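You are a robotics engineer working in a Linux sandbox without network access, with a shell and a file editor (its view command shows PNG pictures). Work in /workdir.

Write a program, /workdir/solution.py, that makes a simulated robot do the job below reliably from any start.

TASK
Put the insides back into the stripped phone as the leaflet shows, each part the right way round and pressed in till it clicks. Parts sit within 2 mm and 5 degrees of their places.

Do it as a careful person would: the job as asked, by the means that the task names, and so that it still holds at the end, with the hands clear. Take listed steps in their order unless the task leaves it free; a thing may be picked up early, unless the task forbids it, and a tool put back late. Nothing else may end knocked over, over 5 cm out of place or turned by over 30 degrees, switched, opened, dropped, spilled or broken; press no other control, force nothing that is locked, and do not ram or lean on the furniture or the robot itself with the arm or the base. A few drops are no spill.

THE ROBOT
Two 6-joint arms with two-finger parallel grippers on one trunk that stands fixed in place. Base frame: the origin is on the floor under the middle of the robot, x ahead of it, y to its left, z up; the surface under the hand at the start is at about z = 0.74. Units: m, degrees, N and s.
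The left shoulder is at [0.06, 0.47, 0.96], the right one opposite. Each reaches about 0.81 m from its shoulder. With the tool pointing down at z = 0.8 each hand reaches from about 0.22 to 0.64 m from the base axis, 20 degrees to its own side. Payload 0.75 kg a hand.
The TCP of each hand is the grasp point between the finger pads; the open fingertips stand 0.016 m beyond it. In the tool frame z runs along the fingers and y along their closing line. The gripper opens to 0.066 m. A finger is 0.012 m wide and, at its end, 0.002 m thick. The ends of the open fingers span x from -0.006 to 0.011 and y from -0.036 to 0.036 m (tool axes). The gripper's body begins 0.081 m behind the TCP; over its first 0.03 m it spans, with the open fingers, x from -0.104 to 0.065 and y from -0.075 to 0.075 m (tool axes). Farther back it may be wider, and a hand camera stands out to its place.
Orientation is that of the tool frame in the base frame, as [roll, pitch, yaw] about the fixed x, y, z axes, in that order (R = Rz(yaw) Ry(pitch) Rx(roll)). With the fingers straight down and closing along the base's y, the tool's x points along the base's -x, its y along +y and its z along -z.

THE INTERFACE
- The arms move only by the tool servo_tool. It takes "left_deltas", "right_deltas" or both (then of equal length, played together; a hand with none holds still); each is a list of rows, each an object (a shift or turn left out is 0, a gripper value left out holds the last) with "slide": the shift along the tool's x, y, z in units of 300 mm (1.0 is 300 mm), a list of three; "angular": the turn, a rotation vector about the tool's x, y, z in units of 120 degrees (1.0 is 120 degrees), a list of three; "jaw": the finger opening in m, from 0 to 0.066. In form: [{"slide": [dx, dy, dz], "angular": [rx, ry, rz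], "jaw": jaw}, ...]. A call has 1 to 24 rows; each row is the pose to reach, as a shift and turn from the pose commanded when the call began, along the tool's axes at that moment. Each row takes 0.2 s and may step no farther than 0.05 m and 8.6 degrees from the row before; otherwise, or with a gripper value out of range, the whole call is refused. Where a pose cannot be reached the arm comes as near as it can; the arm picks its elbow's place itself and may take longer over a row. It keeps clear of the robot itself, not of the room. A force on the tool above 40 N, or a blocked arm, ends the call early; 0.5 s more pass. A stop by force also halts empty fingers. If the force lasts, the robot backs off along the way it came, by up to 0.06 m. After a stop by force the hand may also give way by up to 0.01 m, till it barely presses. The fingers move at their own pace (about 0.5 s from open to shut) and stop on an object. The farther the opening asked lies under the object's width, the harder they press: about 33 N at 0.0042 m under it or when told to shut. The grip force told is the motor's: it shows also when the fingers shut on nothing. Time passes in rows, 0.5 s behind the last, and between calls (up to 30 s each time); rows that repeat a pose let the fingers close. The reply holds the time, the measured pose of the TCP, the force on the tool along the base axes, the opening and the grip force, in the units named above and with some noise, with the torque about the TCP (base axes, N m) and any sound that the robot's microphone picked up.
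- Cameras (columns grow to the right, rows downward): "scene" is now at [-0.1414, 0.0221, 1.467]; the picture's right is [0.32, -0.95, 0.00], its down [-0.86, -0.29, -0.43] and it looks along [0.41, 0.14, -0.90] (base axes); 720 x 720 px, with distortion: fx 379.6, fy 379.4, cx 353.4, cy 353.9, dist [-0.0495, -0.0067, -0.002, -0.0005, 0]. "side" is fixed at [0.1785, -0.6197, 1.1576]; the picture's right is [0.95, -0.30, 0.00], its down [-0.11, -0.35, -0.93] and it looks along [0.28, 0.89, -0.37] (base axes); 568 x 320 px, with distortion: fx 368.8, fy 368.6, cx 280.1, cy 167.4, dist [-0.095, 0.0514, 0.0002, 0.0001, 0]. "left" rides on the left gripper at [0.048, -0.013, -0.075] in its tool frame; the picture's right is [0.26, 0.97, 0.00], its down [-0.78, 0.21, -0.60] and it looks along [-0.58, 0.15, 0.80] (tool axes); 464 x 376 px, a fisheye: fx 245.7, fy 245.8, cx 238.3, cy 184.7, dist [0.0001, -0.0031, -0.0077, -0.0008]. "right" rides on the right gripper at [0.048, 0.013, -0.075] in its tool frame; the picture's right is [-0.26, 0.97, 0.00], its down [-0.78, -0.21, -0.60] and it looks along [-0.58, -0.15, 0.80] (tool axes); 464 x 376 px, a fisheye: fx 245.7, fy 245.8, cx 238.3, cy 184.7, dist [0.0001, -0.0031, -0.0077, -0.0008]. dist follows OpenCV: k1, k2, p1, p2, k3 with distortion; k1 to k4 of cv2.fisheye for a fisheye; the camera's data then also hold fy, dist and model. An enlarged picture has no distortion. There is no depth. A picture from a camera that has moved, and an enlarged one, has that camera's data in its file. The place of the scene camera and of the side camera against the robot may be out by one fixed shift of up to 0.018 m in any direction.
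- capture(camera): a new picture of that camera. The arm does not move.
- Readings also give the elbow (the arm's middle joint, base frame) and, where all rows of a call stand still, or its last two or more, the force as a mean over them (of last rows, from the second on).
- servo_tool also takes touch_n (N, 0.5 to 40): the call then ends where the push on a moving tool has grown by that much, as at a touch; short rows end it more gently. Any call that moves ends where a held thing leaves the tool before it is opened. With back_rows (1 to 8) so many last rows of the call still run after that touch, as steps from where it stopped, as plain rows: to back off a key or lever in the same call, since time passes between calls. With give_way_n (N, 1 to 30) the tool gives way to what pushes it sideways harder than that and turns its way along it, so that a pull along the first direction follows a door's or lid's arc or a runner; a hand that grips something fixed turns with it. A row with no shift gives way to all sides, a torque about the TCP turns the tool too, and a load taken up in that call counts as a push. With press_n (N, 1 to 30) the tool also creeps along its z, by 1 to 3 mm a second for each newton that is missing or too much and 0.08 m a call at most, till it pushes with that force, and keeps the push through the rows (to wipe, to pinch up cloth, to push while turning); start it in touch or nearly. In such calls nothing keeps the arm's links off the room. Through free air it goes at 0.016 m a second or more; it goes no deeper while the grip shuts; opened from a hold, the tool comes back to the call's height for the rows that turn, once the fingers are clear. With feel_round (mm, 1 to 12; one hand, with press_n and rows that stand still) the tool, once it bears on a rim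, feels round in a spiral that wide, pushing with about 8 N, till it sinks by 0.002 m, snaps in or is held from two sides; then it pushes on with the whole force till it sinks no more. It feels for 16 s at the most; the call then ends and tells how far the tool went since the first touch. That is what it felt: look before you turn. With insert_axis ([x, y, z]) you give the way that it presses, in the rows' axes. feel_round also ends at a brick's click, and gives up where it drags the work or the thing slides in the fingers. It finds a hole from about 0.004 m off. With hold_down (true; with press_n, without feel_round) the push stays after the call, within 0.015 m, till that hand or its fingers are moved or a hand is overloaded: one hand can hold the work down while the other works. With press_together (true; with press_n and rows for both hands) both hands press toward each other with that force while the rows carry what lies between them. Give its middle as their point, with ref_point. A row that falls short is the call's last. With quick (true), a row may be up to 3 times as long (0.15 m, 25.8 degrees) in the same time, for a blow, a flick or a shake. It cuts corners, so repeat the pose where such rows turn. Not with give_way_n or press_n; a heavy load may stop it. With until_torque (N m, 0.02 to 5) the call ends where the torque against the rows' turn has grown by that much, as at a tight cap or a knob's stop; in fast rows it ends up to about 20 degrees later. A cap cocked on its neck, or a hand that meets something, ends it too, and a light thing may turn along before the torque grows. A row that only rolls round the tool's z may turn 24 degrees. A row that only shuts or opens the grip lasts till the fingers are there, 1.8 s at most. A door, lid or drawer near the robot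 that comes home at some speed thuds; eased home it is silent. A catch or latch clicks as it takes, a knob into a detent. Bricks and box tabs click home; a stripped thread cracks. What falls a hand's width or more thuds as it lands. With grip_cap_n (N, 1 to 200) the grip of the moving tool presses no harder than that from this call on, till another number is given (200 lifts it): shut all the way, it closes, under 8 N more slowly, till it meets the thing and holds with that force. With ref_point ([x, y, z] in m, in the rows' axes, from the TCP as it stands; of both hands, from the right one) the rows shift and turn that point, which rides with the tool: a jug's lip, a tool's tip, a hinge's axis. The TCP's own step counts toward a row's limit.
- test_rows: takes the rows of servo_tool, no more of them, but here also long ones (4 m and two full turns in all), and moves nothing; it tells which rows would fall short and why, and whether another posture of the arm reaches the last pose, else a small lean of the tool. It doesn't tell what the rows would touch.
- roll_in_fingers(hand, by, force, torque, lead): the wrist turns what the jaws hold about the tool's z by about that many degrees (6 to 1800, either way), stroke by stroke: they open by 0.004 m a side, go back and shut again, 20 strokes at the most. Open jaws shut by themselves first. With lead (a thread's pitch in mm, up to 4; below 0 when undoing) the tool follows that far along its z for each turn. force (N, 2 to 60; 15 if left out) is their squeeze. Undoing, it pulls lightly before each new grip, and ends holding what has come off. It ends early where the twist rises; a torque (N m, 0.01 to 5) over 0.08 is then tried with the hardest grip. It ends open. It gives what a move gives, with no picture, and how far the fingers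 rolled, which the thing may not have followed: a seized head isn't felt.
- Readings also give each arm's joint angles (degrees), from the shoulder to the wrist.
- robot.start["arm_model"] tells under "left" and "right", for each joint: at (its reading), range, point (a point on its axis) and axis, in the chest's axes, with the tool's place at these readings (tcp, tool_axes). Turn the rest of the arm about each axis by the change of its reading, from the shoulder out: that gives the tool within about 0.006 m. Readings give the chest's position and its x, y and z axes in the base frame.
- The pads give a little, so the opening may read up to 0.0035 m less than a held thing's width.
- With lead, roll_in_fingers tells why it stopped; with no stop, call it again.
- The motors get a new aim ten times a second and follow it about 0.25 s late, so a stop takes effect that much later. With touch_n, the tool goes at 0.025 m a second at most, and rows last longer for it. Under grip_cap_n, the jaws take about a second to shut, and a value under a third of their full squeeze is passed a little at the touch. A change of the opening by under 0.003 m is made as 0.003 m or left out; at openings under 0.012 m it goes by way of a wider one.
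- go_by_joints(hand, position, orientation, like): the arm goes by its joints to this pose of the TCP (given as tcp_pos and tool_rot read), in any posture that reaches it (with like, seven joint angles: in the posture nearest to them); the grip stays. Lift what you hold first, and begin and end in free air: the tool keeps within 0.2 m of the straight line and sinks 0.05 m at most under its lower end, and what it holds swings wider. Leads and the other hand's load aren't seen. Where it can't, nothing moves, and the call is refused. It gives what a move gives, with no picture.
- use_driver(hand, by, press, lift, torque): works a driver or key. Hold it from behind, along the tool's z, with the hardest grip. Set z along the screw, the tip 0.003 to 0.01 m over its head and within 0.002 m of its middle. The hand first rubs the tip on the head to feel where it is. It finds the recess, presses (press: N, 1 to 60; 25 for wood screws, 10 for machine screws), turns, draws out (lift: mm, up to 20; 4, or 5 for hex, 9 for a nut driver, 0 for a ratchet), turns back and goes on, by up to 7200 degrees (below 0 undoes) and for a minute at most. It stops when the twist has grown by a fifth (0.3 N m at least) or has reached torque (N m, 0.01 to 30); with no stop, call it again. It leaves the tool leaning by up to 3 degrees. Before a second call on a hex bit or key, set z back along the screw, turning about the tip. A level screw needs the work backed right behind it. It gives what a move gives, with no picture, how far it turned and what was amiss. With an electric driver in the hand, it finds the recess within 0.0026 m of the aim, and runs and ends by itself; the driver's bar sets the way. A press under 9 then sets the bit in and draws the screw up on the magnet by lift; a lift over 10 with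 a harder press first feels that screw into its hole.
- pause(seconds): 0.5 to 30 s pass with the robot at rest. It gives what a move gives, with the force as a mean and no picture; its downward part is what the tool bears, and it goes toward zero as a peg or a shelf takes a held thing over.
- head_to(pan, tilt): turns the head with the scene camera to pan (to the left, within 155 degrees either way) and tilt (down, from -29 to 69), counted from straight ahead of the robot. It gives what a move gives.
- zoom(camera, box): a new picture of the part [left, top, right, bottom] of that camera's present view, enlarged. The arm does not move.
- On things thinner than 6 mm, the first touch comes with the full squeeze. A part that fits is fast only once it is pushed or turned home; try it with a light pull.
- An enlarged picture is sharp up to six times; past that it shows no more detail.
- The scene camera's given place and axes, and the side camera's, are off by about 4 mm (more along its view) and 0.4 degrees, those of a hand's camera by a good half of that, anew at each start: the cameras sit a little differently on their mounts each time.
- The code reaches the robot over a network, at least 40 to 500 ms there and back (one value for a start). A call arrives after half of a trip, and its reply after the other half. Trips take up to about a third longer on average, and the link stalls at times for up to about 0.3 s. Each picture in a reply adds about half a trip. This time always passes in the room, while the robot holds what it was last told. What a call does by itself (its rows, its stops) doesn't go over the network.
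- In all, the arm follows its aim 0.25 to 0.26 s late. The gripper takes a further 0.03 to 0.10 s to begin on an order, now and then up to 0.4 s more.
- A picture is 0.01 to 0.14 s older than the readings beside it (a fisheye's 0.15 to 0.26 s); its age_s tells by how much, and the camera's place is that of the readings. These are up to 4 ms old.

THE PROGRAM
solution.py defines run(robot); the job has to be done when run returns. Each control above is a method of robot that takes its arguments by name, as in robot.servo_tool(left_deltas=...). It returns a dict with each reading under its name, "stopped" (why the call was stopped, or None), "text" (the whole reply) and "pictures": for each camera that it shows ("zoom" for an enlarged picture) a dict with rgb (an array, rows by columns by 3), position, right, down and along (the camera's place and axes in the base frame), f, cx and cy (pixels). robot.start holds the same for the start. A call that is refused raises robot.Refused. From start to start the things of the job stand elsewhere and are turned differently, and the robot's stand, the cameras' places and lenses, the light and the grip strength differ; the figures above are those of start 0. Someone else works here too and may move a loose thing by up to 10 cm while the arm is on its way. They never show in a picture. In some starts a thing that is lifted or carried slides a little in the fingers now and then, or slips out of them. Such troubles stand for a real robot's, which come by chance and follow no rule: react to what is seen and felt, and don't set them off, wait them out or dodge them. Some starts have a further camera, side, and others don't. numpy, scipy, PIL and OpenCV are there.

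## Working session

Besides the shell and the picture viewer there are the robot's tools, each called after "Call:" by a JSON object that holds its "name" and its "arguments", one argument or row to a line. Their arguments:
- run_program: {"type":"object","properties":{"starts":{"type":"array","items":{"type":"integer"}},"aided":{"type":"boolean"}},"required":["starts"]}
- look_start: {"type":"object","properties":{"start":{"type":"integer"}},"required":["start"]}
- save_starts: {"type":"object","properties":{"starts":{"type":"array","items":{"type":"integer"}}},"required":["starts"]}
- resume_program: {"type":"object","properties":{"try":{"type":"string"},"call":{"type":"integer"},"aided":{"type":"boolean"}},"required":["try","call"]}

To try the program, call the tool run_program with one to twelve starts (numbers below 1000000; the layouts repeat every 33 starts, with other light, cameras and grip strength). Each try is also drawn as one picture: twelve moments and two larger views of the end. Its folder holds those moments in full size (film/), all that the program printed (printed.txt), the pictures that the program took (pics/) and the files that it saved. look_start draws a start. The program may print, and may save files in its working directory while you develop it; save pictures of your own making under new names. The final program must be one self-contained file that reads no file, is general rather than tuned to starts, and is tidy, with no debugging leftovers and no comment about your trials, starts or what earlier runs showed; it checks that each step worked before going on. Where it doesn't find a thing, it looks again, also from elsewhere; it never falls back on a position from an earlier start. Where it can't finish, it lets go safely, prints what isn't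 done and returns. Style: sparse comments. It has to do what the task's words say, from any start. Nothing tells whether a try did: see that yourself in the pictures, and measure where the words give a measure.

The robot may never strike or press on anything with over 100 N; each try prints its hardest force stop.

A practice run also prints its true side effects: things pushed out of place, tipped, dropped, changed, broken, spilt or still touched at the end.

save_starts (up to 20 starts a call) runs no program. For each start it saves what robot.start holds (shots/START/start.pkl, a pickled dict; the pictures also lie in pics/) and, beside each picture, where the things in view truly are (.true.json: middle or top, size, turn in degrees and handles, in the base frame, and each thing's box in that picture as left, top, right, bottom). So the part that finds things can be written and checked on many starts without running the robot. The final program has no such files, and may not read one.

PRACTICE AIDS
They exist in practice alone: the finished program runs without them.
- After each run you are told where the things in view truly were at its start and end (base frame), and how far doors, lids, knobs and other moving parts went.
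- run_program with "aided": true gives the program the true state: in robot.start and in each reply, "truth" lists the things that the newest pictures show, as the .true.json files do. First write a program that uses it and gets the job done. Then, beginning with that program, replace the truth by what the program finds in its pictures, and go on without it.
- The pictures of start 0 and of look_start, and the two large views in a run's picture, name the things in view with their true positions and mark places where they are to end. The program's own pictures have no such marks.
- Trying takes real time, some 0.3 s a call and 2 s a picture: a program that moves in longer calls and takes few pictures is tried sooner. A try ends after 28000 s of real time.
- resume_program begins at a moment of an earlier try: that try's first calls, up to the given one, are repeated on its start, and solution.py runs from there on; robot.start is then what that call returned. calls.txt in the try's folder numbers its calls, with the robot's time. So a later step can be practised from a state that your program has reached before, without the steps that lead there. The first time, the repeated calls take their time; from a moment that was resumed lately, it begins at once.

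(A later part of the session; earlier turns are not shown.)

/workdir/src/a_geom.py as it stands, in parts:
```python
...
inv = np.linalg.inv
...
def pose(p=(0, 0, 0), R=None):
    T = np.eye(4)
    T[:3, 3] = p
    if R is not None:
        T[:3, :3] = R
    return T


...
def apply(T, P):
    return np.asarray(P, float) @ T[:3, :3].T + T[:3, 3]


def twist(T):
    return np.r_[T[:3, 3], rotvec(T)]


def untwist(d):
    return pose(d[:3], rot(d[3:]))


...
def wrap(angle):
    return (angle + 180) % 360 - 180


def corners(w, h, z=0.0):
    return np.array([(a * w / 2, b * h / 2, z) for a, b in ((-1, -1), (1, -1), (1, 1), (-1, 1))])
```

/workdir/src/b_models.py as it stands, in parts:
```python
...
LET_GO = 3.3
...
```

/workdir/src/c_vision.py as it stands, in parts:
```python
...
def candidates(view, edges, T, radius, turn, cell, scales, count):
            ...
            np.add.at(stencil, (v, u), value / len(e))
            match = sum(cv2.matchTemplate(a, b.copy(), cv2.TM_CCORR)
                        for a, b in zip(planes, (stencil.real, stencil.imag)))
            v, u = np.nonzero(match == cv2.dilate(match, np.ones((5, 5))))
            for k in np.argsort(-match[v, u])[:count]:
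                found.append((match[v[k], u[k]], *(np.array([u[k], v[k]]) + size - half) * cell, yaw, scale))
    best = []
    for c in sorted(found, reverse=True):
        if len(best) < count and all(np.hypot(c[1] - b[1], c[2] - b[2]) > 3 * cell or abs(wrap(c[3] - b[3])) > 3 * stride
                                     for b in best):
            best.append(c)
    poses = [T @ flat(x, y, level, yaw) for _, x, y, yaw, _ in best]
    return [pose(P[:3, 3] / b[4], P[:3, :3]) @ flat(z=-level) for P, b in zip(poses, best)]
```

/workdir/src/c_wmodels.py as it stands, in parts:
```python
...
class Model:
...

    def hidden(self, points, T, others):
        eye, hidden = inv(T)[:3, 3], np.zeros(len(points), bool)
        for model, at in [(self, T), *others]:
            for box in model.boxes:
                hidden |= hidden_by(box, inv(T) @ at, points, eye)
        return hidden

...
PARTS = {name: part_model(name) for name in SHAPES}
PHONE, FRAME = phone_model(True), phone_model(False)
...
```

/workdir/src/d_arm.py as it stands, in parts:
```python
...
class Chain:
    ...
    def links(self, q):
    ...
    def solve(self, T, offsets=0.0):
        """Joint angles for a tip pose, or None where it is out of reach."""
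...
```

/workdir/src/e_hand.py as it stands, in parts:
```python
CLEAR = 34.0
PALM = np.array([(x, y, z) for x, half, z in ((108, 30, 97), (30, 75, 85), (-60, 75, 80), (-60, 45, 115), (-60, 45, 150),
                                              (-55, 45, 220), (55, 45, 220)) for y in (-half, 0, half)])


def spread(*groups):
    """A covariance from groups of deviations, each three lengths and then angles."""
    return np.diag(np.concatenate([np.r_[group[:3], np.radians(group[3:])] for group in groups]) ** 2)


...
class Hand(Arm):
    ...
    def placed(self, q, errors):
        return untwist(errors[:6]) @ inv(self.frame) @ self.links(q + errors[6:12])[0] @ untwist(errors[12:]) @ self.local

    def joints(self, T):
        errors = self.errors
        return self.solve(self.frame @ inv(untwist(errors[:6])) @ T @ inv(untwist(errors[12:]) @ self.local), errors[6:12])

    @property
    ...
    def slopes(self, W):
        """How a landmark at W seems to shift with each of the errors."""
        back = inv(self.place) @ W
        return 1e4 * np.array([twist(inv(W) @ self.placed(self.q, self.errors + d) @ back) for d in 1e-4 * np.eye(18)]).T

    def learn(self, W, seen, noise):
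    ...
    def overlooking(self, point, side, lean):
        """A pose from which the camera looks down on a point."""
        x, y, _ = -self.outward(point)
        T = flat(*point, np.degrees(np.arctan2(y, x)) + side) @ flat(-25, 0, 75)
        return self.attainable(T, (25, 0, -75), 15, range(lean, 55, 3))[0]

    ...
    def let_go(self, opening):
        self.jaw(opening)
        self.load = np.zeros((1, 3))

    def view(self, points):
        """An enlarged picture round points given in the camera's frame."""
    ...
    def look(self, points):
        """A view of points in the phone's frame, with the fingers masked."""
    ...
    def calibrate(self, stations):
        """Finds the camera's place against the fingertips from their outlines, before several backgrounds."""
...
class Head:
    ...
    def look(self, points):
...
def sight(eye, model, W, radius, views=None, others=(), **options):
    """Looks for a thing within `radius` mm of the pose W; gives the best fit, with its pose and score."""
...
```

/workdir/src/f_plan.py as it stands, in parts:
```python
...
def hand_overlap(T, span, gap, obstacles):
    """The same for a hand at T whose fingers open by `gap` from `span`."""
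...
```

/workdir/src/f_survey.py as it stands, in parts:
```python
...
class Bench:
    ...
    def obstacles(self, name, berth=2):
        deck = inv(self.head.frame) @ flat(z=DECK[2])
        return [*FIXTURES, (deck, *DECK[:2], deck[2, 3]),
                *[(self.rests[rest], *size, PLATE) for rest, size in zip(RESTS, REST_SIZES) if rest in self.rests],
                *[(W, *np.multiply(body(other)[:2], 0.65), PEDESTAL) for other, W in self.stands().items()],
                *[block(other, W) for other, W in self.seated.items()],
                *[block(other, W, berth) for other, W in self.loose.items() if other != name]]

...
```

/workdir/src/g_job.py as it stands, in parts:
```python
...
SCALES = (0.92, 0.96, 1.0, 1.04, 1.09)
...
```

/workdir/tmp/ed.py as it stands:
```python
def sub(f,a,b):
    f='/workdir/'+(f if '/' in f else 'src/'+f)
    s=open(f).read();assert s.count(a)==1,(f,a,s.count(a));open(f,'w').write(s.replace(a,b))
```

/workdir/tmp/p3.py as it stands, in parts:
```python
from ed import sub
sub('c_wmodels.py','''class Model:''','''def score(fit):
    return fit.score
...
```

```bash
cd /workdir && cat src/f_survey.py; cat dev/dbg.py dev/x5.py
```

```text
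SPOTS = [flat(x, y, MAT) for x, y in ((25, -105), (0, -150), (50, -150), (-40, -100), (80, -100))]
TILES = np.array(list(itertools.product(range(-300, 301, 150), (-150, 0, 150), [-10])))


def rolls(name, face):
    """Ways to get on with an overturned part: toward which side to roll it, how far, and at what cost."""
    sides, ways = (0, 90, 180, 270), [(0, 70, 0), (0, 50, 1)]
    if face == "back":
        ways = [(side, 105, 0) for side in sides] + [(side, 82, 1) for side in (0, 180) if (name, "side") in SHAPES]
    return ways + [(side, 0, 8) for side in sides]


class Bench:
    """What lies where, in the phone's frame."""

    def __init__(self, robot):
        self.head = Head(robot)
        self.hands = [Hand(robot, "left"), Hand(robot, "right")]
        self.rests, self.loose, self.seated, self.pedestals = {}, {}, {}, {}
        self.overviews = []

    def park(self, hand):
        spot = flat(320, hand.shoulder[1], hand.shoulder[2] + 20)
        if norm((spot - hand.tip)[:3, 3]) > 30:
            hand.rise(CLEAR + 40)
            hand.sweep(hand.solve(spot))

    def find_phone(self):
        for x, y in ((480, 60), (480, -200), (480, 320), (700, 60)):
            guess = flat(x, y, 760)
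            self.head.face(guess[:3, 3])
            rough = levelled(sight(self.head, PHONE, guess, 220, turn=90).pose)
            view = self.head.look(apply(rough, corners(240, 160)))
            fit = max((sight(self.head, PHONE, rough @ flat(yaw=yaw), 3, [view]) for yaw in (0, 180)), key=score)
            if fit.score > 0.45:
                for eye in (self.head, *self.hands):
                    eye.frame = levelled(fit.pose)
                return
        raise Setback("the phone isn't to be seen")

    def survey(self):
        """Finds the rests, and the parts that lie squarely on them."""
        for hand in self.hands:
            self.park(hand)
        wide, found = self.head.look(corners(760, 420, PLATE)), []
        self.overviews[1:] = [wide]
        for rest, size in zip(RESTS, REST_SIZES):
            rough = sight(self.head, rest, flat(z=PLATE), 340, [wide], turn=90, slack=(1, 0.1)).pose
            view = self.head.look(apply(rough, corners(*np.add(size, 20))))
            fit = sight(self.head, rest, rough, 3, [view], slack=(3, 0.1))
            if fit.score > 0.5:
                self.rests[rest] = levelled(fit.pose, PLATE)
                found += [(sight(self.head, PARTS[name], fit.pose @ flat(z=PEDESTAL - PLATE), size[1] / 2 - 20, [view],
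                                 turn=(0, 90, 180, 270), slack=(0.1, 0.1), count=6), name, rest)
                          for name in PLACES if name not in self.seated]
        taken = {}
        for fit, name, rest in sorted(found, key=lambda entry: -entry[0].score):
            if fit.score > 0.5 and name not in taken and not any(near(fit.pose, T, 12, 360) for T in taken.values()):
                taken[name] = levelled(fit.pose, PEDESTAL)
                self.pedestals.setdefault(name, (rest, inv(self.rests[rest]) @ taken[name]))
        self.loose.update(taken)

    def stands(self):
        return {name: self.rests[rest] @ T for name, (rest, T) in self.pedestals.items()}

    def changes(self):
        """The last overview, in which only what has changed since the first one shows; emptied pedestals don't."""
        first, view = self.overviews[0], self.overviews[-1]
        change = np.log((view.image + 25) / (first.image + 25))
        change = norm(change - np.median(change, axis=(0, 1)), axis=2) > 0.2
        view.free = cv2.morphologyEx(change.astype(np.uint8), cv2.MORPH_OPEN, np.ones((3, 3)))
        self.blot(view, self.stands())
        return view

    def blot(self, view, parts):
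        for name, W in parts.items():
            view.cover(apply(inv(self.head.camera) @ W, hull(name)), 2)

    def obstacles(self, name, berth=2):
        deck = inv(self.head.frame) @ flat(z=DECK[2])
        return [*FIXTURES, (deck, *DECK[:2], deck[2, 3]),
                *[(self.rests[rest], *size, PLATE) for rest, size in zip(RESTS, REST_SIZES) if rest in self.rests],
                *[(W, *np.multiply(body(other)[:2], 0.65), PEDESTAL) for other, W in self.stands().items()],
                *[block(other, W) for other, W in self.seated.items()],
                *[block(other, W, berth) for other, W in self.loose.items() if other != name]]

    def ground(self, name, W, margin=0):
        """The height of the highest thing under a part at W."""
        points = np.mgrid[-6:7, -6:7, :1].reshape(3, -1).T / 12 * body(name)
        return overlap(apply(levelled(W, 0), points), self.obstacles(name, 0), margin)

    def others(self, name=None):
        return [(PARTS[other], W) for other, W in self.seated.items() if other != name]

    def route(self, name, failed=()):
        """The best next move: to the part's seat, or to a spot where it can be taken anew, by either hand."""
        start, obstacles = self.loose[name], self.obstacles(name)
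        goal = flat(z=DROP) @ seat(name)
        best = best_move(self.hands, name, start, goal, obstacles, 100, failed)
        cost = best.cost if best else 100
        stands = [W for other, W in self.stands().items() if other in self.seated and min(body(other)[:2]) > 12]
        for spot, yaw in itertools.product((stands if name in COVERS else []) + SPOTS, range(0, 360, 45)):
            spot = levelled(spot) @ flat(yaw=yaw)
            if cost < 2.8 or self.ground(name, spot, 10) > spot[2, 3] + 0.5:
                continue
            second = best_move(self.hands, name, spot, goal, obstacles, cost - 2.3)
            first = second and best_move(self.hands, name, start, flat(z=1.5) @ spot, obstacles,
                                         cost - second.cost - 2.3, failed)
            if first:
                best, cost = first, first.cost + second.cost + 2
        return best

    def righting(self, key, failed=()):
        """The best move that rolls an overturned part toward its feet, or else takes it to where there is room."""
        start, obstacles, best, cost = self.loose[key], self.obstacles(key), None, 100
        spots = [spot for spot in SPOTS if self.ground(key, spot, 15) < MAT + 0.5]
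        for (side, roll, toll), spot, yaw in itertools.product(rolls(*key), spots, range(0, 360, 45)):
            if cost - toll > 3.5 and (roll or not near(spot, start, 20, 360)):
                topple = (roll > 90) * body(key)[side // 90 % 2] / 2
                goal = spot @ flat(yaw=yaw) @ pose((topple, 0, 0), rot((0, -np.radians(roll), 0))) @ flat(yaw=-side)
                goal = flat(z=MAT + 1.5 - lowest(key, goal)) @ goal
                move = best_move(self.hands, key, start, goal, obstacles, cost - toll, failed, [side])
                if move:
                    best, cost = move, move.cost + toll
        return best
import pickle,time
np.set_printoptions(precision=2,suppress=True,linewidth=200)
LOG=[];NPIC=[0];T0=time.time()
def save(): pickle.dump(LOG,open('log.pkl','wb'));pickle.dump(CMD,open('cmd.pkl','wb'))
def tw(T): return twist(T)*[1,1,1,57.3,57.3,57.3]
def kn(n): return n if type(n)==str else f'{n[0][:2]}-{n[1]}'
NAMES={**{id(m):n for n,m in PARTS.items()},id(PHONE):'phone',id(FRAME):'frame',id(RESTS[0]):'long',id(RESTS[1]):'short'}
def say(*a): LINES.append(' '.join(str(x) for x in a));open('say.txt','a').write(LINES[-1]+'\n')
LINES=[]
_vi=View.__init__
def vi(self,p):
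    _vi(self,p);NPIC[0]+=1;self.n=NPIC[0];cv2.imwrite(f'v{self.n:03d}.png',self.rgb[...,::-1])
View.__init__=vi
_sight=sight
def sight(eye,model,W,radius,views=None,others=(),**o):
    views=views or [eye.look(apply(W, corners(*[1.5 * model.radius + 2 * radius + 8] * 2)))]
    fit=_sight(eye,model,W,radius,views,others,**o);U,s=fit.pose,fit.score;back=inv(eye.camera);n=NAMES.get(id(model),'?')
    for view in views: LOG.append(dict(n=view.n,first=views[0].n,name=n,f=view.f,c=view.centre,T=back@U,W=W,U=U,score=s,cam=eye.camera,eye=getattr(eye,'hand','head'),tip=getattr(eye,'tip',None),mount=getattr(eye,'mount',None),w=getattr(eye,'width',0),radius=radius,o=o,others=[(NAMES.get(id(m)),back@T) for m,T in others]))
    d=tw(inv(W)@U)
    if hasattr(eye,'place') and model.radius>60: d[:3]=apply(U@inv(W),eye.place[:3,3])-eye.place[:3,3]
    say(f'    v{views[0].n} {LOG[-1]["eye"][0]} {kn(n)[:6]} r{radius:.0f} s{s:.2f}',d)
    return fit
NCALL=[0];CALLS=[0]
def wrapm(cls,n,before=None,after=None):
    f=getattr(cls,n)
    def g(self,*a,**k):
        if before: before(self,*a)
        r=f(self,*a,**k)
        if after: after(self,r,*a)
        return r
    setattr(cls,n,g)
def _rd(self,r,reply):
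    NCALL[0]+=1
    x=[l for l in reply.get('text','').split('\n') if l.startswith('heard')]
    if x or reply.get('stopped'): say('  !! call',CALLS[0],'t',reply['t'],x,(reply.get('stopped') or '')[:60],round(self.width,1))
wrapm(Arm,'read',after=_rd)
PUSH=[None]
def _cmd(self,r,aim,wanted):
    if PUSH[0] is not None and not wanted.any(): say('      F',self.force,'at',apply(self.place,PUSH[0][1])-apply(*PUSH[0]))
CMD=[]
wrapm(Arm,'command',lambda s,aim,w:CMD.append([s.hand,s.q,s.aim,aim,w,s.sag.copy(),s.band,s.extra]),lambda s,r,*a:(CMD[-1].append(s.q),_cmd(s,r,*a)))
wrapm(Hand,'push',lambda s,T,p:PUSH.__setitem__(0,(T,p)),lambda s,r,*a:PUSH.__setitem__(0,None))
N0=[0]
wrapm(Hand,'settle',lambda s,*a:N0.__setitem__(0,NCALL[0]),lambda s,r,T,w,p=(0,0,0):(NCALL[0]-N0[0]>25 or r) and say('   settle',NCALL[0]-N0[0],'borne'*int(r),miss(T,s.place,p)))
wrapm(Hand,'jaw',after=lambda s,r,o,*a:o==0 and s.width>2 and say('  grip',round(s.width,1),s.squeeze))
wrapm(Hand,'feel',after=lambda s,r,*a:say('  feel',s.place[:3,3]))
wrapm(Hand,'learn',after=lambda s,r,*a:not r and say('  surprise'))
wrapm(Hand,'calibrate',after=lambda s,r,*a:say('  calib',s.mount[:3,3]))
def ms(m): return f'{m.hand.hand[0]} yaw{m.grasp.yaw} lean{m.grasp.lean} sk{abs(np.degrees(np.arcsin(m.T[2,1]))):.0f} ti{norm(miss(m.goal,m.target)[3:]):.0f} off{m.grasp.offset:.0f} h{apply(m.T,NAIL)[2]:.1f} gap{m.gap:.0f} {"G" if m.grounded else ""} cost{m.cost:.1f} to {m.target[:3,3].round()} roll{tilt_of(m.target):.0f}'
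wrapm(Job,'pick',lambda s,n,m:say('## PICK',n,ms(m),'call',CALLS[0],'real',round(time.time()-T0)),lambda s,r,n,m:say('  held',tw(s.move.T@s.held),'call',CALLS[0]))
wrapm(Job,'put',after=lambda s,r,n:say('  == released',tw(inv(s.move.target)@s.last),'call',CALLS[0]))
wrapm(Job,'press',lambda s,n:say('  PRESS'))
_print=print
def print(*a): say('>>>>',*a)
wrapm(Hand,'drag',lambda s,T,p,sh:(PUSH.__setitem__(0,(T,p)),say('  DRAG',sh)),lambda s,r,*a:PUSH.__setitem__(0,None))
_run=run
CALLS=[0]
class Counting:
    def __init__(s,r): s.r=r;s.start=r.start;s.Refused=r.Refused
    def __getattr__(s,n):
        def f(**k):
            CALLS[0]+=1;return getattr(s.r,n)(**k)
        return f
def run(robot):
    try: _run(Counting(robot))
    finally: save();_print(LINES[-1][:90],'setbacks',sum('>>>>' in l for l in LINES)-1,'real',round(time.time()-T0))
```

```bash
cd /workdir && cat src/g_job.py
```

```text
# How near the hand has to come, in mm along and degrees about x, y and z.
ROUGH = (1.2, 1.2, 1.2, 1.2, 1.2, 1.5)
TAKE = (0.9, 0.9, 0.4, 0.7, 0.7, 1.2)
LAY = (1, 1, 0.8, 1, 1, 1.5)
FINE = (0.3, 0.3, 0.7, 0.9, 0.9, 0.4)
SCALES = (0.92, 0.96, 1.0, 1.04, 1.09)
TIPPED = [pose(R=rot(angle * np.array(axis))) for angle in (0.3, -0.3, 0.65, -0.65) for axis in ((1, 0, 0), (0, 1, 0))]
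WIDER = ((6, 20, [np.eye(4)], 0.55), (35, 180, [np.eye(4)], 0.5), (10, 180, TIPPED, 0.47))
ASTRAY = (6, 30)
NAIL = np.array([5.0, 0, 0])


def straightening(name, W, side):
    """Where to put a fingertip on a part at W, counted from its seat, and how far to draw it."""
    end = side * np.array([0, body(name)[1] / 2 - 3.5, 0])
    spots, off = np.array([end, -end, 0 * end]), inv(seat(name)) @ W
    pinned = norm(off[:2, 3]) < 1
    shifts = (spots - apply(off, spots) + pinned * off[:3, 3])[:, :2]
    k = np.argmax(norm(shifts, axis=1) * (1.15, 1, 0 if name in COVERS else 1.5))
    return apply(off, spots[k])[:2], shifts[k]


class Job(Bench):
    def __init__(self, robot):
        super().__init__(robot)
        self.move, self.held = None, None  # the move under way, and the part's pose in the hand
        self.last = flat()  # where the part being worked on was last known to be

    def approach(self, hand, T):
        for other in self.hands:
            if other is not hand:
                self.park(other)
        if not hand.calibrated:
            shoulder = apply(inv(hand.frame), hand.shoulder)
            rest = min((W[:3, 3] for W in (flat(), *self.rests.values())), key=lambda point: norm(point - shoulder))
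            hand.jaw(66)
            hand.calibrate([hand.overlooking(rest + (0, y, 0), side, 0) for y, side in ((0, -60), (-50, -90), (-25, 60))])
            for point, side, lean in ((rest, 60, 18), (np.zeros(3), 60, 0), (np.zeros(3), -60, 18)):
                hand.travel(hand.overlooking(point, side, lean))
                hand.calibrated |= self.bearings(hand)
            if not hand.calibrated:
                raise Setback("the hand's camera finds no landmark")
        hand.travel(T)

    def bearings(self, hand, others=()):
        """Corrects the hand's readings by the nearest of the phone and the rests."""
        hand.local = np.eye(4)
        marks = sorted([(PHONE, flat()), *self.rests.items()], key=lambda mark: norm((mark[1] - hand.place)[:2, 3]))
        for model, W in marks[:2]:
            J, play = hand.slopes(W), spread([0.5, 0.5, 0.1, 0.05, 0.05, 0.3] if model is PHONE else [4, 4, 0.3, 0.1, 0.1, 1])
            unsure = np.sqrt(np.diag(J @ (hand.doubt + PLAY) @ J.T + play))
            fit = sight(hand, model, W, 4 + 2.5 * unsure[:2].max(), others=[*self.others(), *others],
                        slack=(unsure[2], np.degrees(unsure[3:5].max())), scales=(0.9, 1, 1.1) if unsure[2] > 6 else (1,))
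            blur = inv(fit.info / 16 + inv(spread([50, 50, 50, 20, 20, 20])))
            if fit.score > 0.5 and hand.learn(W, fit.pose, blur + play):
                if model is not PHONE and blur[0, 0] + blur[1, 1] < 4:
                    self.rests[model] = levelled(hand.camera @ fit.T, PLATE)
                return True
        return False

    def fix(self, hand, name, W):
        """The same from close by, by the frame's edges round a part's seat; the part is at W."""
        views = [hand.look(corners(152, 74, RIBS)), hand.look(apply(seat(name), corners(*np.add(body(name)[:2], 30))))]
        fit = sight(hand, FRAME, flat(), 2.5, views, [*self.others(name), (PARTS[name], W)], slack=(1, 0.3))
        if fit.score < 0.45:
            raise Setback("the phone's edges aren't where they should be")
        hand.correct(inv(fit.pose) @ hand.place)

    def inspect(self, hand, name, W, radius, slack=(10, 0.3)):
        """The part's pose; where it isn't as expected, it is sought farther off, turned and tipped."""
        model, others = PARTS[name], self.others(name)
        best = sight(hand, model, W, radius, None, others, scales=SCALES if slack[0] > 2 else (1,), slack=slack)
        for radius, turn, tips, enough in WIDER[:1] if model.plain else WIDER:
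            if best.score < enough:
                views = [hand.look(apply(W, corners(*[1.5 * model.radius + 2 * radius + 8] * 2)))]
                fit = max((sight(hand, model, W @ tip, radius, views, others, scales=SCALES[::2], slack=(10, 10), turn=turn)
                           for tip in tips), key=score)
                best = fit if fit.score > best.score + 0.05 else best
        if best.score < 0.42:
            self.loose.pop(name, None)
            raise Setback("it isn't where it was")
        self.loose[name] = self.last = best.pose
        return best.pose

    def resting(self, eye, name, W, doubt=0):
        """W, moved along the line of sight onto what lies under it, if that is about as far as it seemed."""
        plain = PARTS[name].plain
        for off in sorted(range(-doubt - 6 * plain, doubt + 6 * plain + 1, 3), key=abs):
            z = W[2, 3] + off
            ground = self.ground(name, along_sight(eye, W, z))
            if abs(z - ground) < 3 and tilt_of(W) < (20 if plain else 4 + doubt):
                return along_sight(eye, levelled(W) if plain or doubt else W, ground)
        return along_sight(eye, W, max(W[2, 3], MAT))

    def suspects(self):
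        """Spots to search, each with a radius: where the part was last, where something has changed, everywhere."""
        last, view = np.r_[self.last[:2, 3], -10], self.changes()
        self.blot(view, self.seated)
        rays = [pose(((uv - view.centre) / view.f).tolist() + [1]) for uv in cv2.connectedComponentsWithStats(view.free)[3][1:]]
        blobs = [along_sight(self.head, self.head.camera @ ray, -10)[:3, 3] for ray in rays]
        blobs, tiles = (sorted(spots, key=lambda spot: norm(spot - last)) for spots in (blobs, TILES))
        return [(last, 35)] + [(blob, 25) for blob in blobs[:8]] + [(tile, 85) for tile in tiles]

    def identify(self, hand, name, spot, radius):
        """The part's best match round a spot, in any posture, apart from what is known to be something else."""
        self.approach(hand, flat(z=max(radius - 45, 0)) @ hand.overlooking(spot - (0, 0, 10), 60, 9))
        hand.jaw(66)
        self.bearings(hand)
        view, fits = hand.look(spot + corners(*[1.5 * PARTS[name].radius + 2 * radius + 8] * 2)), []
        for key in POSTURES[name]:
            fit = sight(hand, PARTS[key], flat(*spot), radius, [view], turn=180, slack=(10, 10), count=6, scales=SCALES[::2])
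            fit.key, changes = key, self.changes()
            if key != name:
                inner = apply(inv(self.head.camera) @ fit.pose, hull(key) * (0.5, 0.5, 1))
                fit.score *= fit.quality * (changes.shows(changes.pixels(inner)).mean() > 0.2)
            known = any(near(fit.pose, T, 6, 360) for T in {**self.loose, **self.seated}.values())
            fit.score *= not known or key == name and fit.score > 0.55
            if key == name and fit.score > 0.5:
                return fit
            fits.append(fit)
        return max(fits, key=score)

    def faced(self, hand, key, W):
        """The pose of a part that stands on edge, turned so that the part's top faces along x."""
        scores = []
        for yaw in (0, 180):
            face, best = W @ flat(yaw=yaw) @ pose((-body(key)[0] / 2, 0, height(key) / 2), rot((0, np.pi / 2, 0))), 0.4
            with suppress(Setback):
                self.approach(hand, levelled(W) @ flat(yaw=yaw + 180) @ flat(-70))
                self.bearings(hand)
                best = sight(hand, PARTS[key[0]], face, 6, turn=(0, 90, 180, 270), slack=(3, 5)).score
            scores.append(best)
        return W @ flat(yaw=180 * np.argmax(scores))

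    def search(self, name):
        self.survey()
        best = None
        for spot, radius in self.suspects():
            if name in self.loose or best and best.score > 0.5:
                break
            with suppress(Setback):
                hand = self.hands[int(spot[0] > 80)]
                fit = self.identify(hand, name, spot, radius)
                if fit.score > (best.score if best else 0.4):
                    closer = sight(hand, PARTS[fit.key], fit.pose, 3, slack=(10, 10))
                    best, finder, W = fit, hand, self.resting(hand, fit.key, closer.pose, 9)
        if best:
            self.loose[best.key] = self.faced(finder, best.key, W) if best.key in POSTURES[name][2:] else W
        return name in self.loose or best is not None

    def pick(self, name, move):
        hand, planned = move.hand, self.loose[name]
        self.approach(hand, planned @ move.T)
        hand.jaw(move.grasp.span + 10)
        self.bearings(hand)
        W = self.resting(hand, name, self.inspect(hand, name, planned, 12))
        if not near(W, planned, 12, 15):
            raise Setback("it has been moved")
        hand.go(flat(z=14) @ W @ move.T)
        hand.settle(flat(z=9) @ W @ move.T, ROUGH)
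        W = self.inspect(hand, name, self.resting(hand, name, self.inspect(hand, name, W, 4)), 2, (0.03, 0.3))
        cost, move = move.cost, Move(hand, move.grasp, W, move.target, self.obstacles(name))
        if move.cost > cost + 2:
            raise Setback("it has to be taken another way")
        if move.gap < 6:
            hand.jaw(move.grasp.span + move.gap)
        if move.grounded:
            tilt = min(15 / move.grasp.span, 0.8)
            hand.settle(flat(z=3) @ W @ move.T, (0.7, 0.7, 1, tilt, tilt, 1))
            hand.feel(6)
        if not move.grounded or not near(hand.place, W @ move.T, 1.5, 2) or (hand.place - W @ move.T)[2, 3] > 1:
            hand.settle(W @ move.T, TAKE)
        W = self.inspect(hand, name, W, 2, (0.03, 0.3))
        if not near(hand.place, W @ move.T, 2.5, 4) or (hand.place - W @ move.T)[2, 3] > move.leeway:
            raise Setback("the fingers aren't round it")
        held = inv(hand.place) @ W
        hand.jaw(0)
        if not hand.holding or not -3 < hand.width - move.grasp.span < 0.7:
            hand.jaw(move.grasp.span + move.gap)
            raise Setback("the grip missed")
        self.move, self.held, hand.load = move, held, apply(held, corners(*body(name)[:2]))
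        hand.rise()

    def put(self, name):
        move, hand = self.move, self.move.hand
        on_phone, rolled = name in PLACES and near(move.target, seat(name), 1, 1), tilt_of(move.target) > 1
        close = FINE if on_phone else LAY
        hand.travel(move.goal @ inv(self.held))
        if not rolled:
            self.bearings(hand, [(PARTS[name], hand.place @ self.held)])
        hand.go(flat(z=10) @ self.release_pose(name))
        raised, clicks = 0, hand.clicks
        for above, within in [(3, ROUGH)] + 7 * [(0, close)]:
            if hand.settle(flat(z=above + raised) @ self.release_pose(name), within, self.held[:3, 3]):
                raised = max((hand.place - self.release_pose(name))[2, 3] + 0.8 - above, 0)
            if not rolled:
                self.held = inv(hand.place) @ self.inspect(hand, name, hand.place @ self.held, 2, (0.03, 1))
            if on_phone:
                self.fix(hand, name, hand.place @ self.held)
            error = miss(flat(z=raised) @ self.release_pose(name), hand.place, self.held[:3, 3])
            if np.all(np.abs(error) < 1.3 * np.array(close)) or hand.clicks > clicks:
                break
        self.loose[name] = self.last = levelled(hand.place @ self.held, move.target[2, 3] - 1.5)
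        if rolled:
            del self.loose[name]
        span, obstacles = move.grasp.span, self.obstacles(name)
        hand.let_go(span + next((gap for gap in (10, 6) if hand_overlap(hand.place, span, gap + 1, obstacles) < -0.6), LET_GO))
        hand.rise()

    def release_pose(self, name):
        move, held = self.move, self.held
        T = move.hand.attainable(move.goal @ inv(held), held[:3, 3], spare=2)[0]
        fingers = hand_overlap(T, move.grasp.span, LET_GO, self.obstacles(name))
        return flat(z=max(lowest(name, move.target) - lowest(name, T @ held), fingers + HEADROOM)) @ T

    def pressing_pose(self, name):
        """The hand that best presses a part, and its pose with the fingers' ends on the part's middle."""
        spot, options = flat(z=height(name) + 1) @ seat(name), []
        for hand, yaw in itertools.product(self.hands, range(0, 360, 45)):
            with suppress(Setback):
                T, lean, q = hand.attainable(spot @ flat(yaw=yaw) @ pose(R=rot((0, 0.17, 0))) @ pose(-NAIL), NAIL, 18)
                if hand_overlap(flat(z=0.5) @ T, 0, 0, self.obstacles(name)) < 0 and T[2, 0] < 0:
                    options.append((lean / 10 + strain(q) + np.abs(q - hand.q) @ (3, 1, 1, 0.3, 0.3, 0.3), hand, T))
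        if not options:
            raise Setback("no hand can press it")
        return min(options, key=lambda option: option[0])[1:]

    def press(self, name):
        """Pushes a part home; since it would click in askew too, it is first drawn straight if need be."""
        hand, T = self.pressing_pose(name)
        self.approach(hand, T)
        hand.jaw(66)
        self.bearings(hand, [(PARTS[name], self.loose[name])])
        clicks, pushed, above = hand.clicks, False, 9 + 33 * abs(T[2, 1])
        for attempt in range(8):
            hand.go(flat(z=above + 5) @ T)
            hand.jaw(66)
            hand.settle(flat(z=above) @ T, ROUGH, NAIL)
            W = levelled(self.loose[name], seat(name)[2, 3] + PROUD * (hand.clicks == clicks))
            self.fix(hand, name, W)
            W = self.inspect(hand, name, W, 4, (0.03, 0.3))
            if hand.clicks > clicks:
                return
            if not near(W, seat(name), *ASTRAY):
                raise Setback("it lies beside its seat")
            hand.jaw(0)
            skew = 3.5 if name in COVERS else min(4.3, np.degrees(1.7 / max(body(name))))
            pushed = near(W, seat(name), 1, skew) and not pushed
            if pushed:
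                hand.push(T, NAIL)
            else:
                spot, shift = straightening(name, W, (-1) ** attempt)
                hand.drag(flat(*spot) @ T, NAIL, shift)
            hand.rise(hand.place[2, 3] + 6)
        if hand.clicks == clicks:
            raise Setback("it doesn't click")

    def set_down(self, hand):
        options = []
        for yaw in range(0, 360, 30):
            with suppress(Setback):
                T, lean, q = hand.attainable(flat(25, -120, MAT + 10, yaw) @ inv(self.held), self.held[:3, 3], 10)
                options.append((lean + 5 * strain(q) + max(hand_overlap(T, 0, 0, self.obstacles(self.move.grasp.name)), -8), T))
        T = min(options, key=lambda option: option[0], default=(0, hand.place))[1]
        hand.travel(T)
        hand.go(T)
        hand.feel()
        self.last = hand.place @ self.held
        self.loose.pop(self.move.grasp.name, None)
        hand.let_go(hand.width + 6)
        hand.rise()

    def recover(self, keep):
        """Lifts the hands; unless it is to be kept, what one still holds is set down on the mat."""
        for hand in self.hands:
            try:
                if len(hand.load) > 1 and not hand.holding:
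                    self.last, hand.load = hand.place @ self.held, np.zeros((1, 3))
                    self.loose.pop(self.move.grasp.name, None)
                hand.rise()
                if hand.holding and not keep:
                    self.set_down(hand)
            except Setback as trouble:
                print(f"{hand.hand} hand: {trouble}")

    def fit(self, name):
        """Works on a part till its click is heard."""
        clicks, failed, pressed, troubles, searches = sum(hand.clicks for hand in self.hands), [], 0, 0, 0
        self.last = self.loose.get(name, flat())
        for _ in range(30):
            key = next((key for key in POSTURES[name] if key in self.loose), None)
            try:
                if any(hand.holding for hand in self.hands):
                    self.put(self.move.grasp.name)
                elif not key:
                    searches += 1 if self.search(name) else 4
                    if searches > 7:
                        break
                elif key == name and near(self.loose[name], seat(name), *ASTRAY) and pressed < 2:
                    pressed += 1
                    self.press(name)
                else:
                    move, pressed, troubles = (self.route if key == name else self.righting)(key, failed), 0, 0
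                    if not move:
                        del self.loose[key]
                        raise Setback("no hand can carry it")
                    failed.append((move.hand, move.grasp.yaw))
                    self.pick(key, move)
                    failed.pop()
            except Setback as trouble:
                print(f"{name}: {trouble}")
                troubles += 1
                self.recover(keep=troubles < 3)
            if sum(hand.clicks for hand in self.hands) > clicks:
                self.seated[name] = levelled(self.loose.pop(name, seat(name)), seat(name)[2, 3])
                return True
        return False


def run(robot):
    job = Job(robot)
    try:
        for hand in job.hands:
            job.park(hand)
        job.find_phone()
        job.survey()
        for name in PLACES:
            if not job.fit(name):
                break
    except Setback as trouble:
        print(trouble)
    job.recover(keep=False)
    for hand in job.hands:
        with suppress(Setback):
            job.park(hand)
    missing = [name for name in PLACES if name not in job.seated or not near(job.seated[name], seat(name), 2, 5)]
    print(f"Not fitted: {', '.join(missing)}." if missing else "All parts have clicked in.")
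```

```bash
cd /workdir && awk 'length>120{print FILENAME":"FNR": "length}' src/*.py; cat tmp/ed.py; cat sb.sh pk.sh
```

```text
src/c_vision.py:206: 121
src/e_hand.py:2: 121
src/e_hand.py:32: 122
src/e_hand.py:36: 123
src/e_hand.py:53: 121
src/g_job.py:37: 122
src/g_job.py:50: 126
src/g_job.py:53: 122
src/g_job.py:76: 124
src/g_job.py:99: 128
src/g_job.py:111: 125
src/g_job.py:207: 127
src/g_job.py:263: 128
def sub(f,a,b):
    f='/workdir/'+(f if '/' in f else 'src/'+f)
    s=open(f).read();assert s.count(a)==1,(f,a,s.count(a));open(f,'w').write(s.replace(a,b))
#!/bin/sh
# sb.sh RUNPREFIX : setbacks per start (line number, count, text)
for d in /workdir/runs/$1*; do echo "== $(basename $d)"; grep -n '>>>>' $d/say.txt | grep -v 'Not fitted\|All parts' | sed 's/>>>> //;s/; the comm.*//' | awk -F: '{n=$1;$1="";if($0==p){c++}else{if(p!="")print f,"x"c,p;p=$0;c=1;f=n}}END{if(p!="")print f,"x"c,p}' | cut -c1-130; done
#!/bin/sh
# pk.sh RUN : picks and setbacks with line numbers
grep -n '## PICK\|>>>>\|####' /workdir/runs/$1*/say.txt | sed "s/## PICK //;s/ call.*//;s/  */ /g;s/\[ /[/g;s/ \]/]/g;s/; the comm.*//;s/[(),']//g;s/ sk0//;s/ ti0//;s/ off0//;s/ gap10//;s/ roll0//;s/\. / /g" | awk -F: '{k=$0;sub(/^[0-9]*:/,"",k); if(!(k~/>>>>/ && s[k]++>1))print}' | cut -c1-110 | head -${2:-60}
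```

```bash
cd /workdir/tmp && cat > tidy1.py <<'EOF'
from ed import sub
sub('c_vision.py','''        if len(best) < count and all(np.hypot(c[1] - b[1], c[2] - b[2]) > 3 * cell or abs(wrap(c[3] - b[3])) > 3 * stride
                                     for b in best):
''','''        apart = (np.hypot(c[1] - b[1], c[2] - b[2]) > 3 * cell or abs(wrap(c[3] - b[3])) > 3 * stride for b in best)
        if len(best) < count and all(apart):
''')
sub('e_hand.py','''PALM = np.array([(x, y, z) for x, half, z in ((108, 30, 97), (30, 75, 85), (-60, 75, 80), (-60, 45, 115), (-60, 45, 150),
                                              (-55, 45, 220), (55, 45, 220)) for y in (-half, 0, half)])
''','''PALM = np.array([(x, y, z) for x, half, z in ((108, 30, 97), (30, 75, 85), (-60, 75, 80), (-60, 45, 115),
                                              (-60, 45, 150), (-55, 45, 220), (55, 45, 220)) for y in (-half, 0, half)])
''')
sub('e_hand.py','''        return untwist(errors[:6]) @ inv(self.frame) @ self.links(q + errors[6:12])[0] @ untwist(errors[12:]) @ self.local
''','''        tip = self.links(q + errors[6:12])[0] @ untwist(errors[12:]) @ self.local
        return untwist(errors[:6]) @ inv(self.frame) @ tip
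''')
sub('e_hand.py','''        errors = self.errors
        return self.solve(self.frame @ inv(untwist(errors[:6])) @ T @ inv(untwist(errors[12:]) @ self.local), errors[6:12])
''','''        tip = self.frame @ inv(untwist(self.errors[:6])) @ T
        return self.solve(tip @ inv(untwist(self.errors[12:]) @ self.local), self.errors[6:12])
''')
sub('e_hand.py','''        return 1e4 * np.array([twist(inv(W) @ self.placed(self.q, self.errors + d) @ back) for d in 1e-4 * np.eye(18)]).T
''','''        shifts = [twist(inv(W) @ self.placed(self.q, self.errors + d) @ back) for d in 1e-4 * np.eye(18)]
        return 1e4 * np.transpose(shifts)
''')
sub('g_job.py','''            hand.calibrate([hand.overlooking(rest + (0, y, 0), side, 0) for y, side in ((0, -60), (-50, -90), (-25, 60))])
''','''            hand.calibrate([hand.overlooking(rest - (0, y, 0), side, 0) for y, side in ((0, -60), (50, -90), (25, 60))])
''')
sub('g_job.py','''            J, play = hand.slopes(W), spread([0.5, 0.5, 0.1, 0.05, 0.05, 0.3] if model is PHONE else [4, 4, 0.3, 0.1, 0.1, 1])
''','''            J = hand.slopes(W)
            play = spread([0.5, 0.5, 0.1, 0.05, 0.05, 0.3] if model is PHONE else [4, 4, 0.3, 0.1, 0.1, 1])
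''')
sub('g_job.py','''                        slack=(unsure[2], np.degrees(unsure[3:5].max())), scales=(0.9, 1, 1.1) if unsure[2] > 6 else (1,))
''','''                        slack=(unsure[2], np.degrees(unsure[3:5].max())),
                        scales=(0.9, 1, 1.1) if unsure[2] > 6 else (1,))
''')
sub('g_job.py','''                views = [hand.look(apply(W, corners(*[1.5 * model.radius + 2 * radius + 8] * 2)))]
                fit = max((sight(hand, model, W @ tip, radius, views, others, scales=SCALES[::2], slack=(10, 10), turn=turn)
                           for tip in tips), key=score)
''','''                views = [hand.look(apply(W, model.window(radius)))]
                fit = max((sight(hand, model, W @ tip, radius, views, others, turn=turn, **ANYHOW) for tip in tips),
                          key=score)
''')
sub('g_job.py','''SCALES = (0.92, 0.96, 1.0, 1.04, 1.09)
''','''SCALES = (0.92, 0.96, 1.0, 1.04, 1.09)
ANYHOW = {"scales": SCALES[::2], "slack": (10, 10)}
''')
sub('g_job.py','''        rays = [pose(((uv - view.centre) / view.f).tolist() + [1]) for uv in cv2.connectedComponentsWithStats(view.free)[3][1:]]
''','''        middles = cv2.connectedComponentsWithStats(view.free)[3][1:]
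        rays = [pose((x, y, 1)) for x, y in (middles - view.centre) / view.f]
''')
sub('g_job.py','''        view, fits = hand.look(spot + corners(*[1.5 * PARTS[name].radius + 2 * radius + 8] * 2)), []
''','''        view, fits = hand.look(spot + PARTS[name].window(radius)), []
''')
sub('g_job.py','''turn=180, slack=(10, 10), count=6, scales=SCALES[::2])''','''turn=180, count=6, **ANYHOW)''')
sub('g_job.py','''        hand.let_go(span + next((gap for gap in (10, 6) if hand_overlap(hand.place, span, gap + 1, obstacles) < -0.6), LET_GO))
''','''        gaps = [gap for gap in (10, 6) if hand_overlap(hand.place, span, gap + 1, obstacles) < -0.6]
        hand.let_go(span + max(gaps, default=LET_GO))
''')
sub('g_job.py','''        options = []
        for yaw in range(0, 360, 30):
''','''        options, obstacles = [], self.obstacles(self.move.grasp.name)
        for yaw in range(0, 360, 30):
''')
sub('g_job.py','''max(hand_overlap(T, 0, 0, self.obstacles(self.move.grasp.name)), -8), T))''','''max(hand_overlap(T, 0, 0, obstacles), -8), T))''')
sub('e_hand.py','''[eye.look(apply(W, corners(*[1.5 * model.radius + 2 * radius + 8] * 2)))]''','''[eye.look(apply(W, model.window(radius)))]''')
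sub('c_wmodels.py','''    def hidden(self, points, T, others):
''','''    def window(self, radius):
        """The corners of what a picture has to show if the thing may be `radius` mm off."""
        return corners(*[1.5 * self.radius + 2 * radius + 8] * 2)

    def hidden(self, points, T, others):
''')
EOF
python3 tidy1.py; cd /workdir; awk 'length>120{print FILENAME":"FNR": "length}' src/*.py; ./mk.sh dev/dbg.py dev/x5.py && echo built
```

```text
built
```

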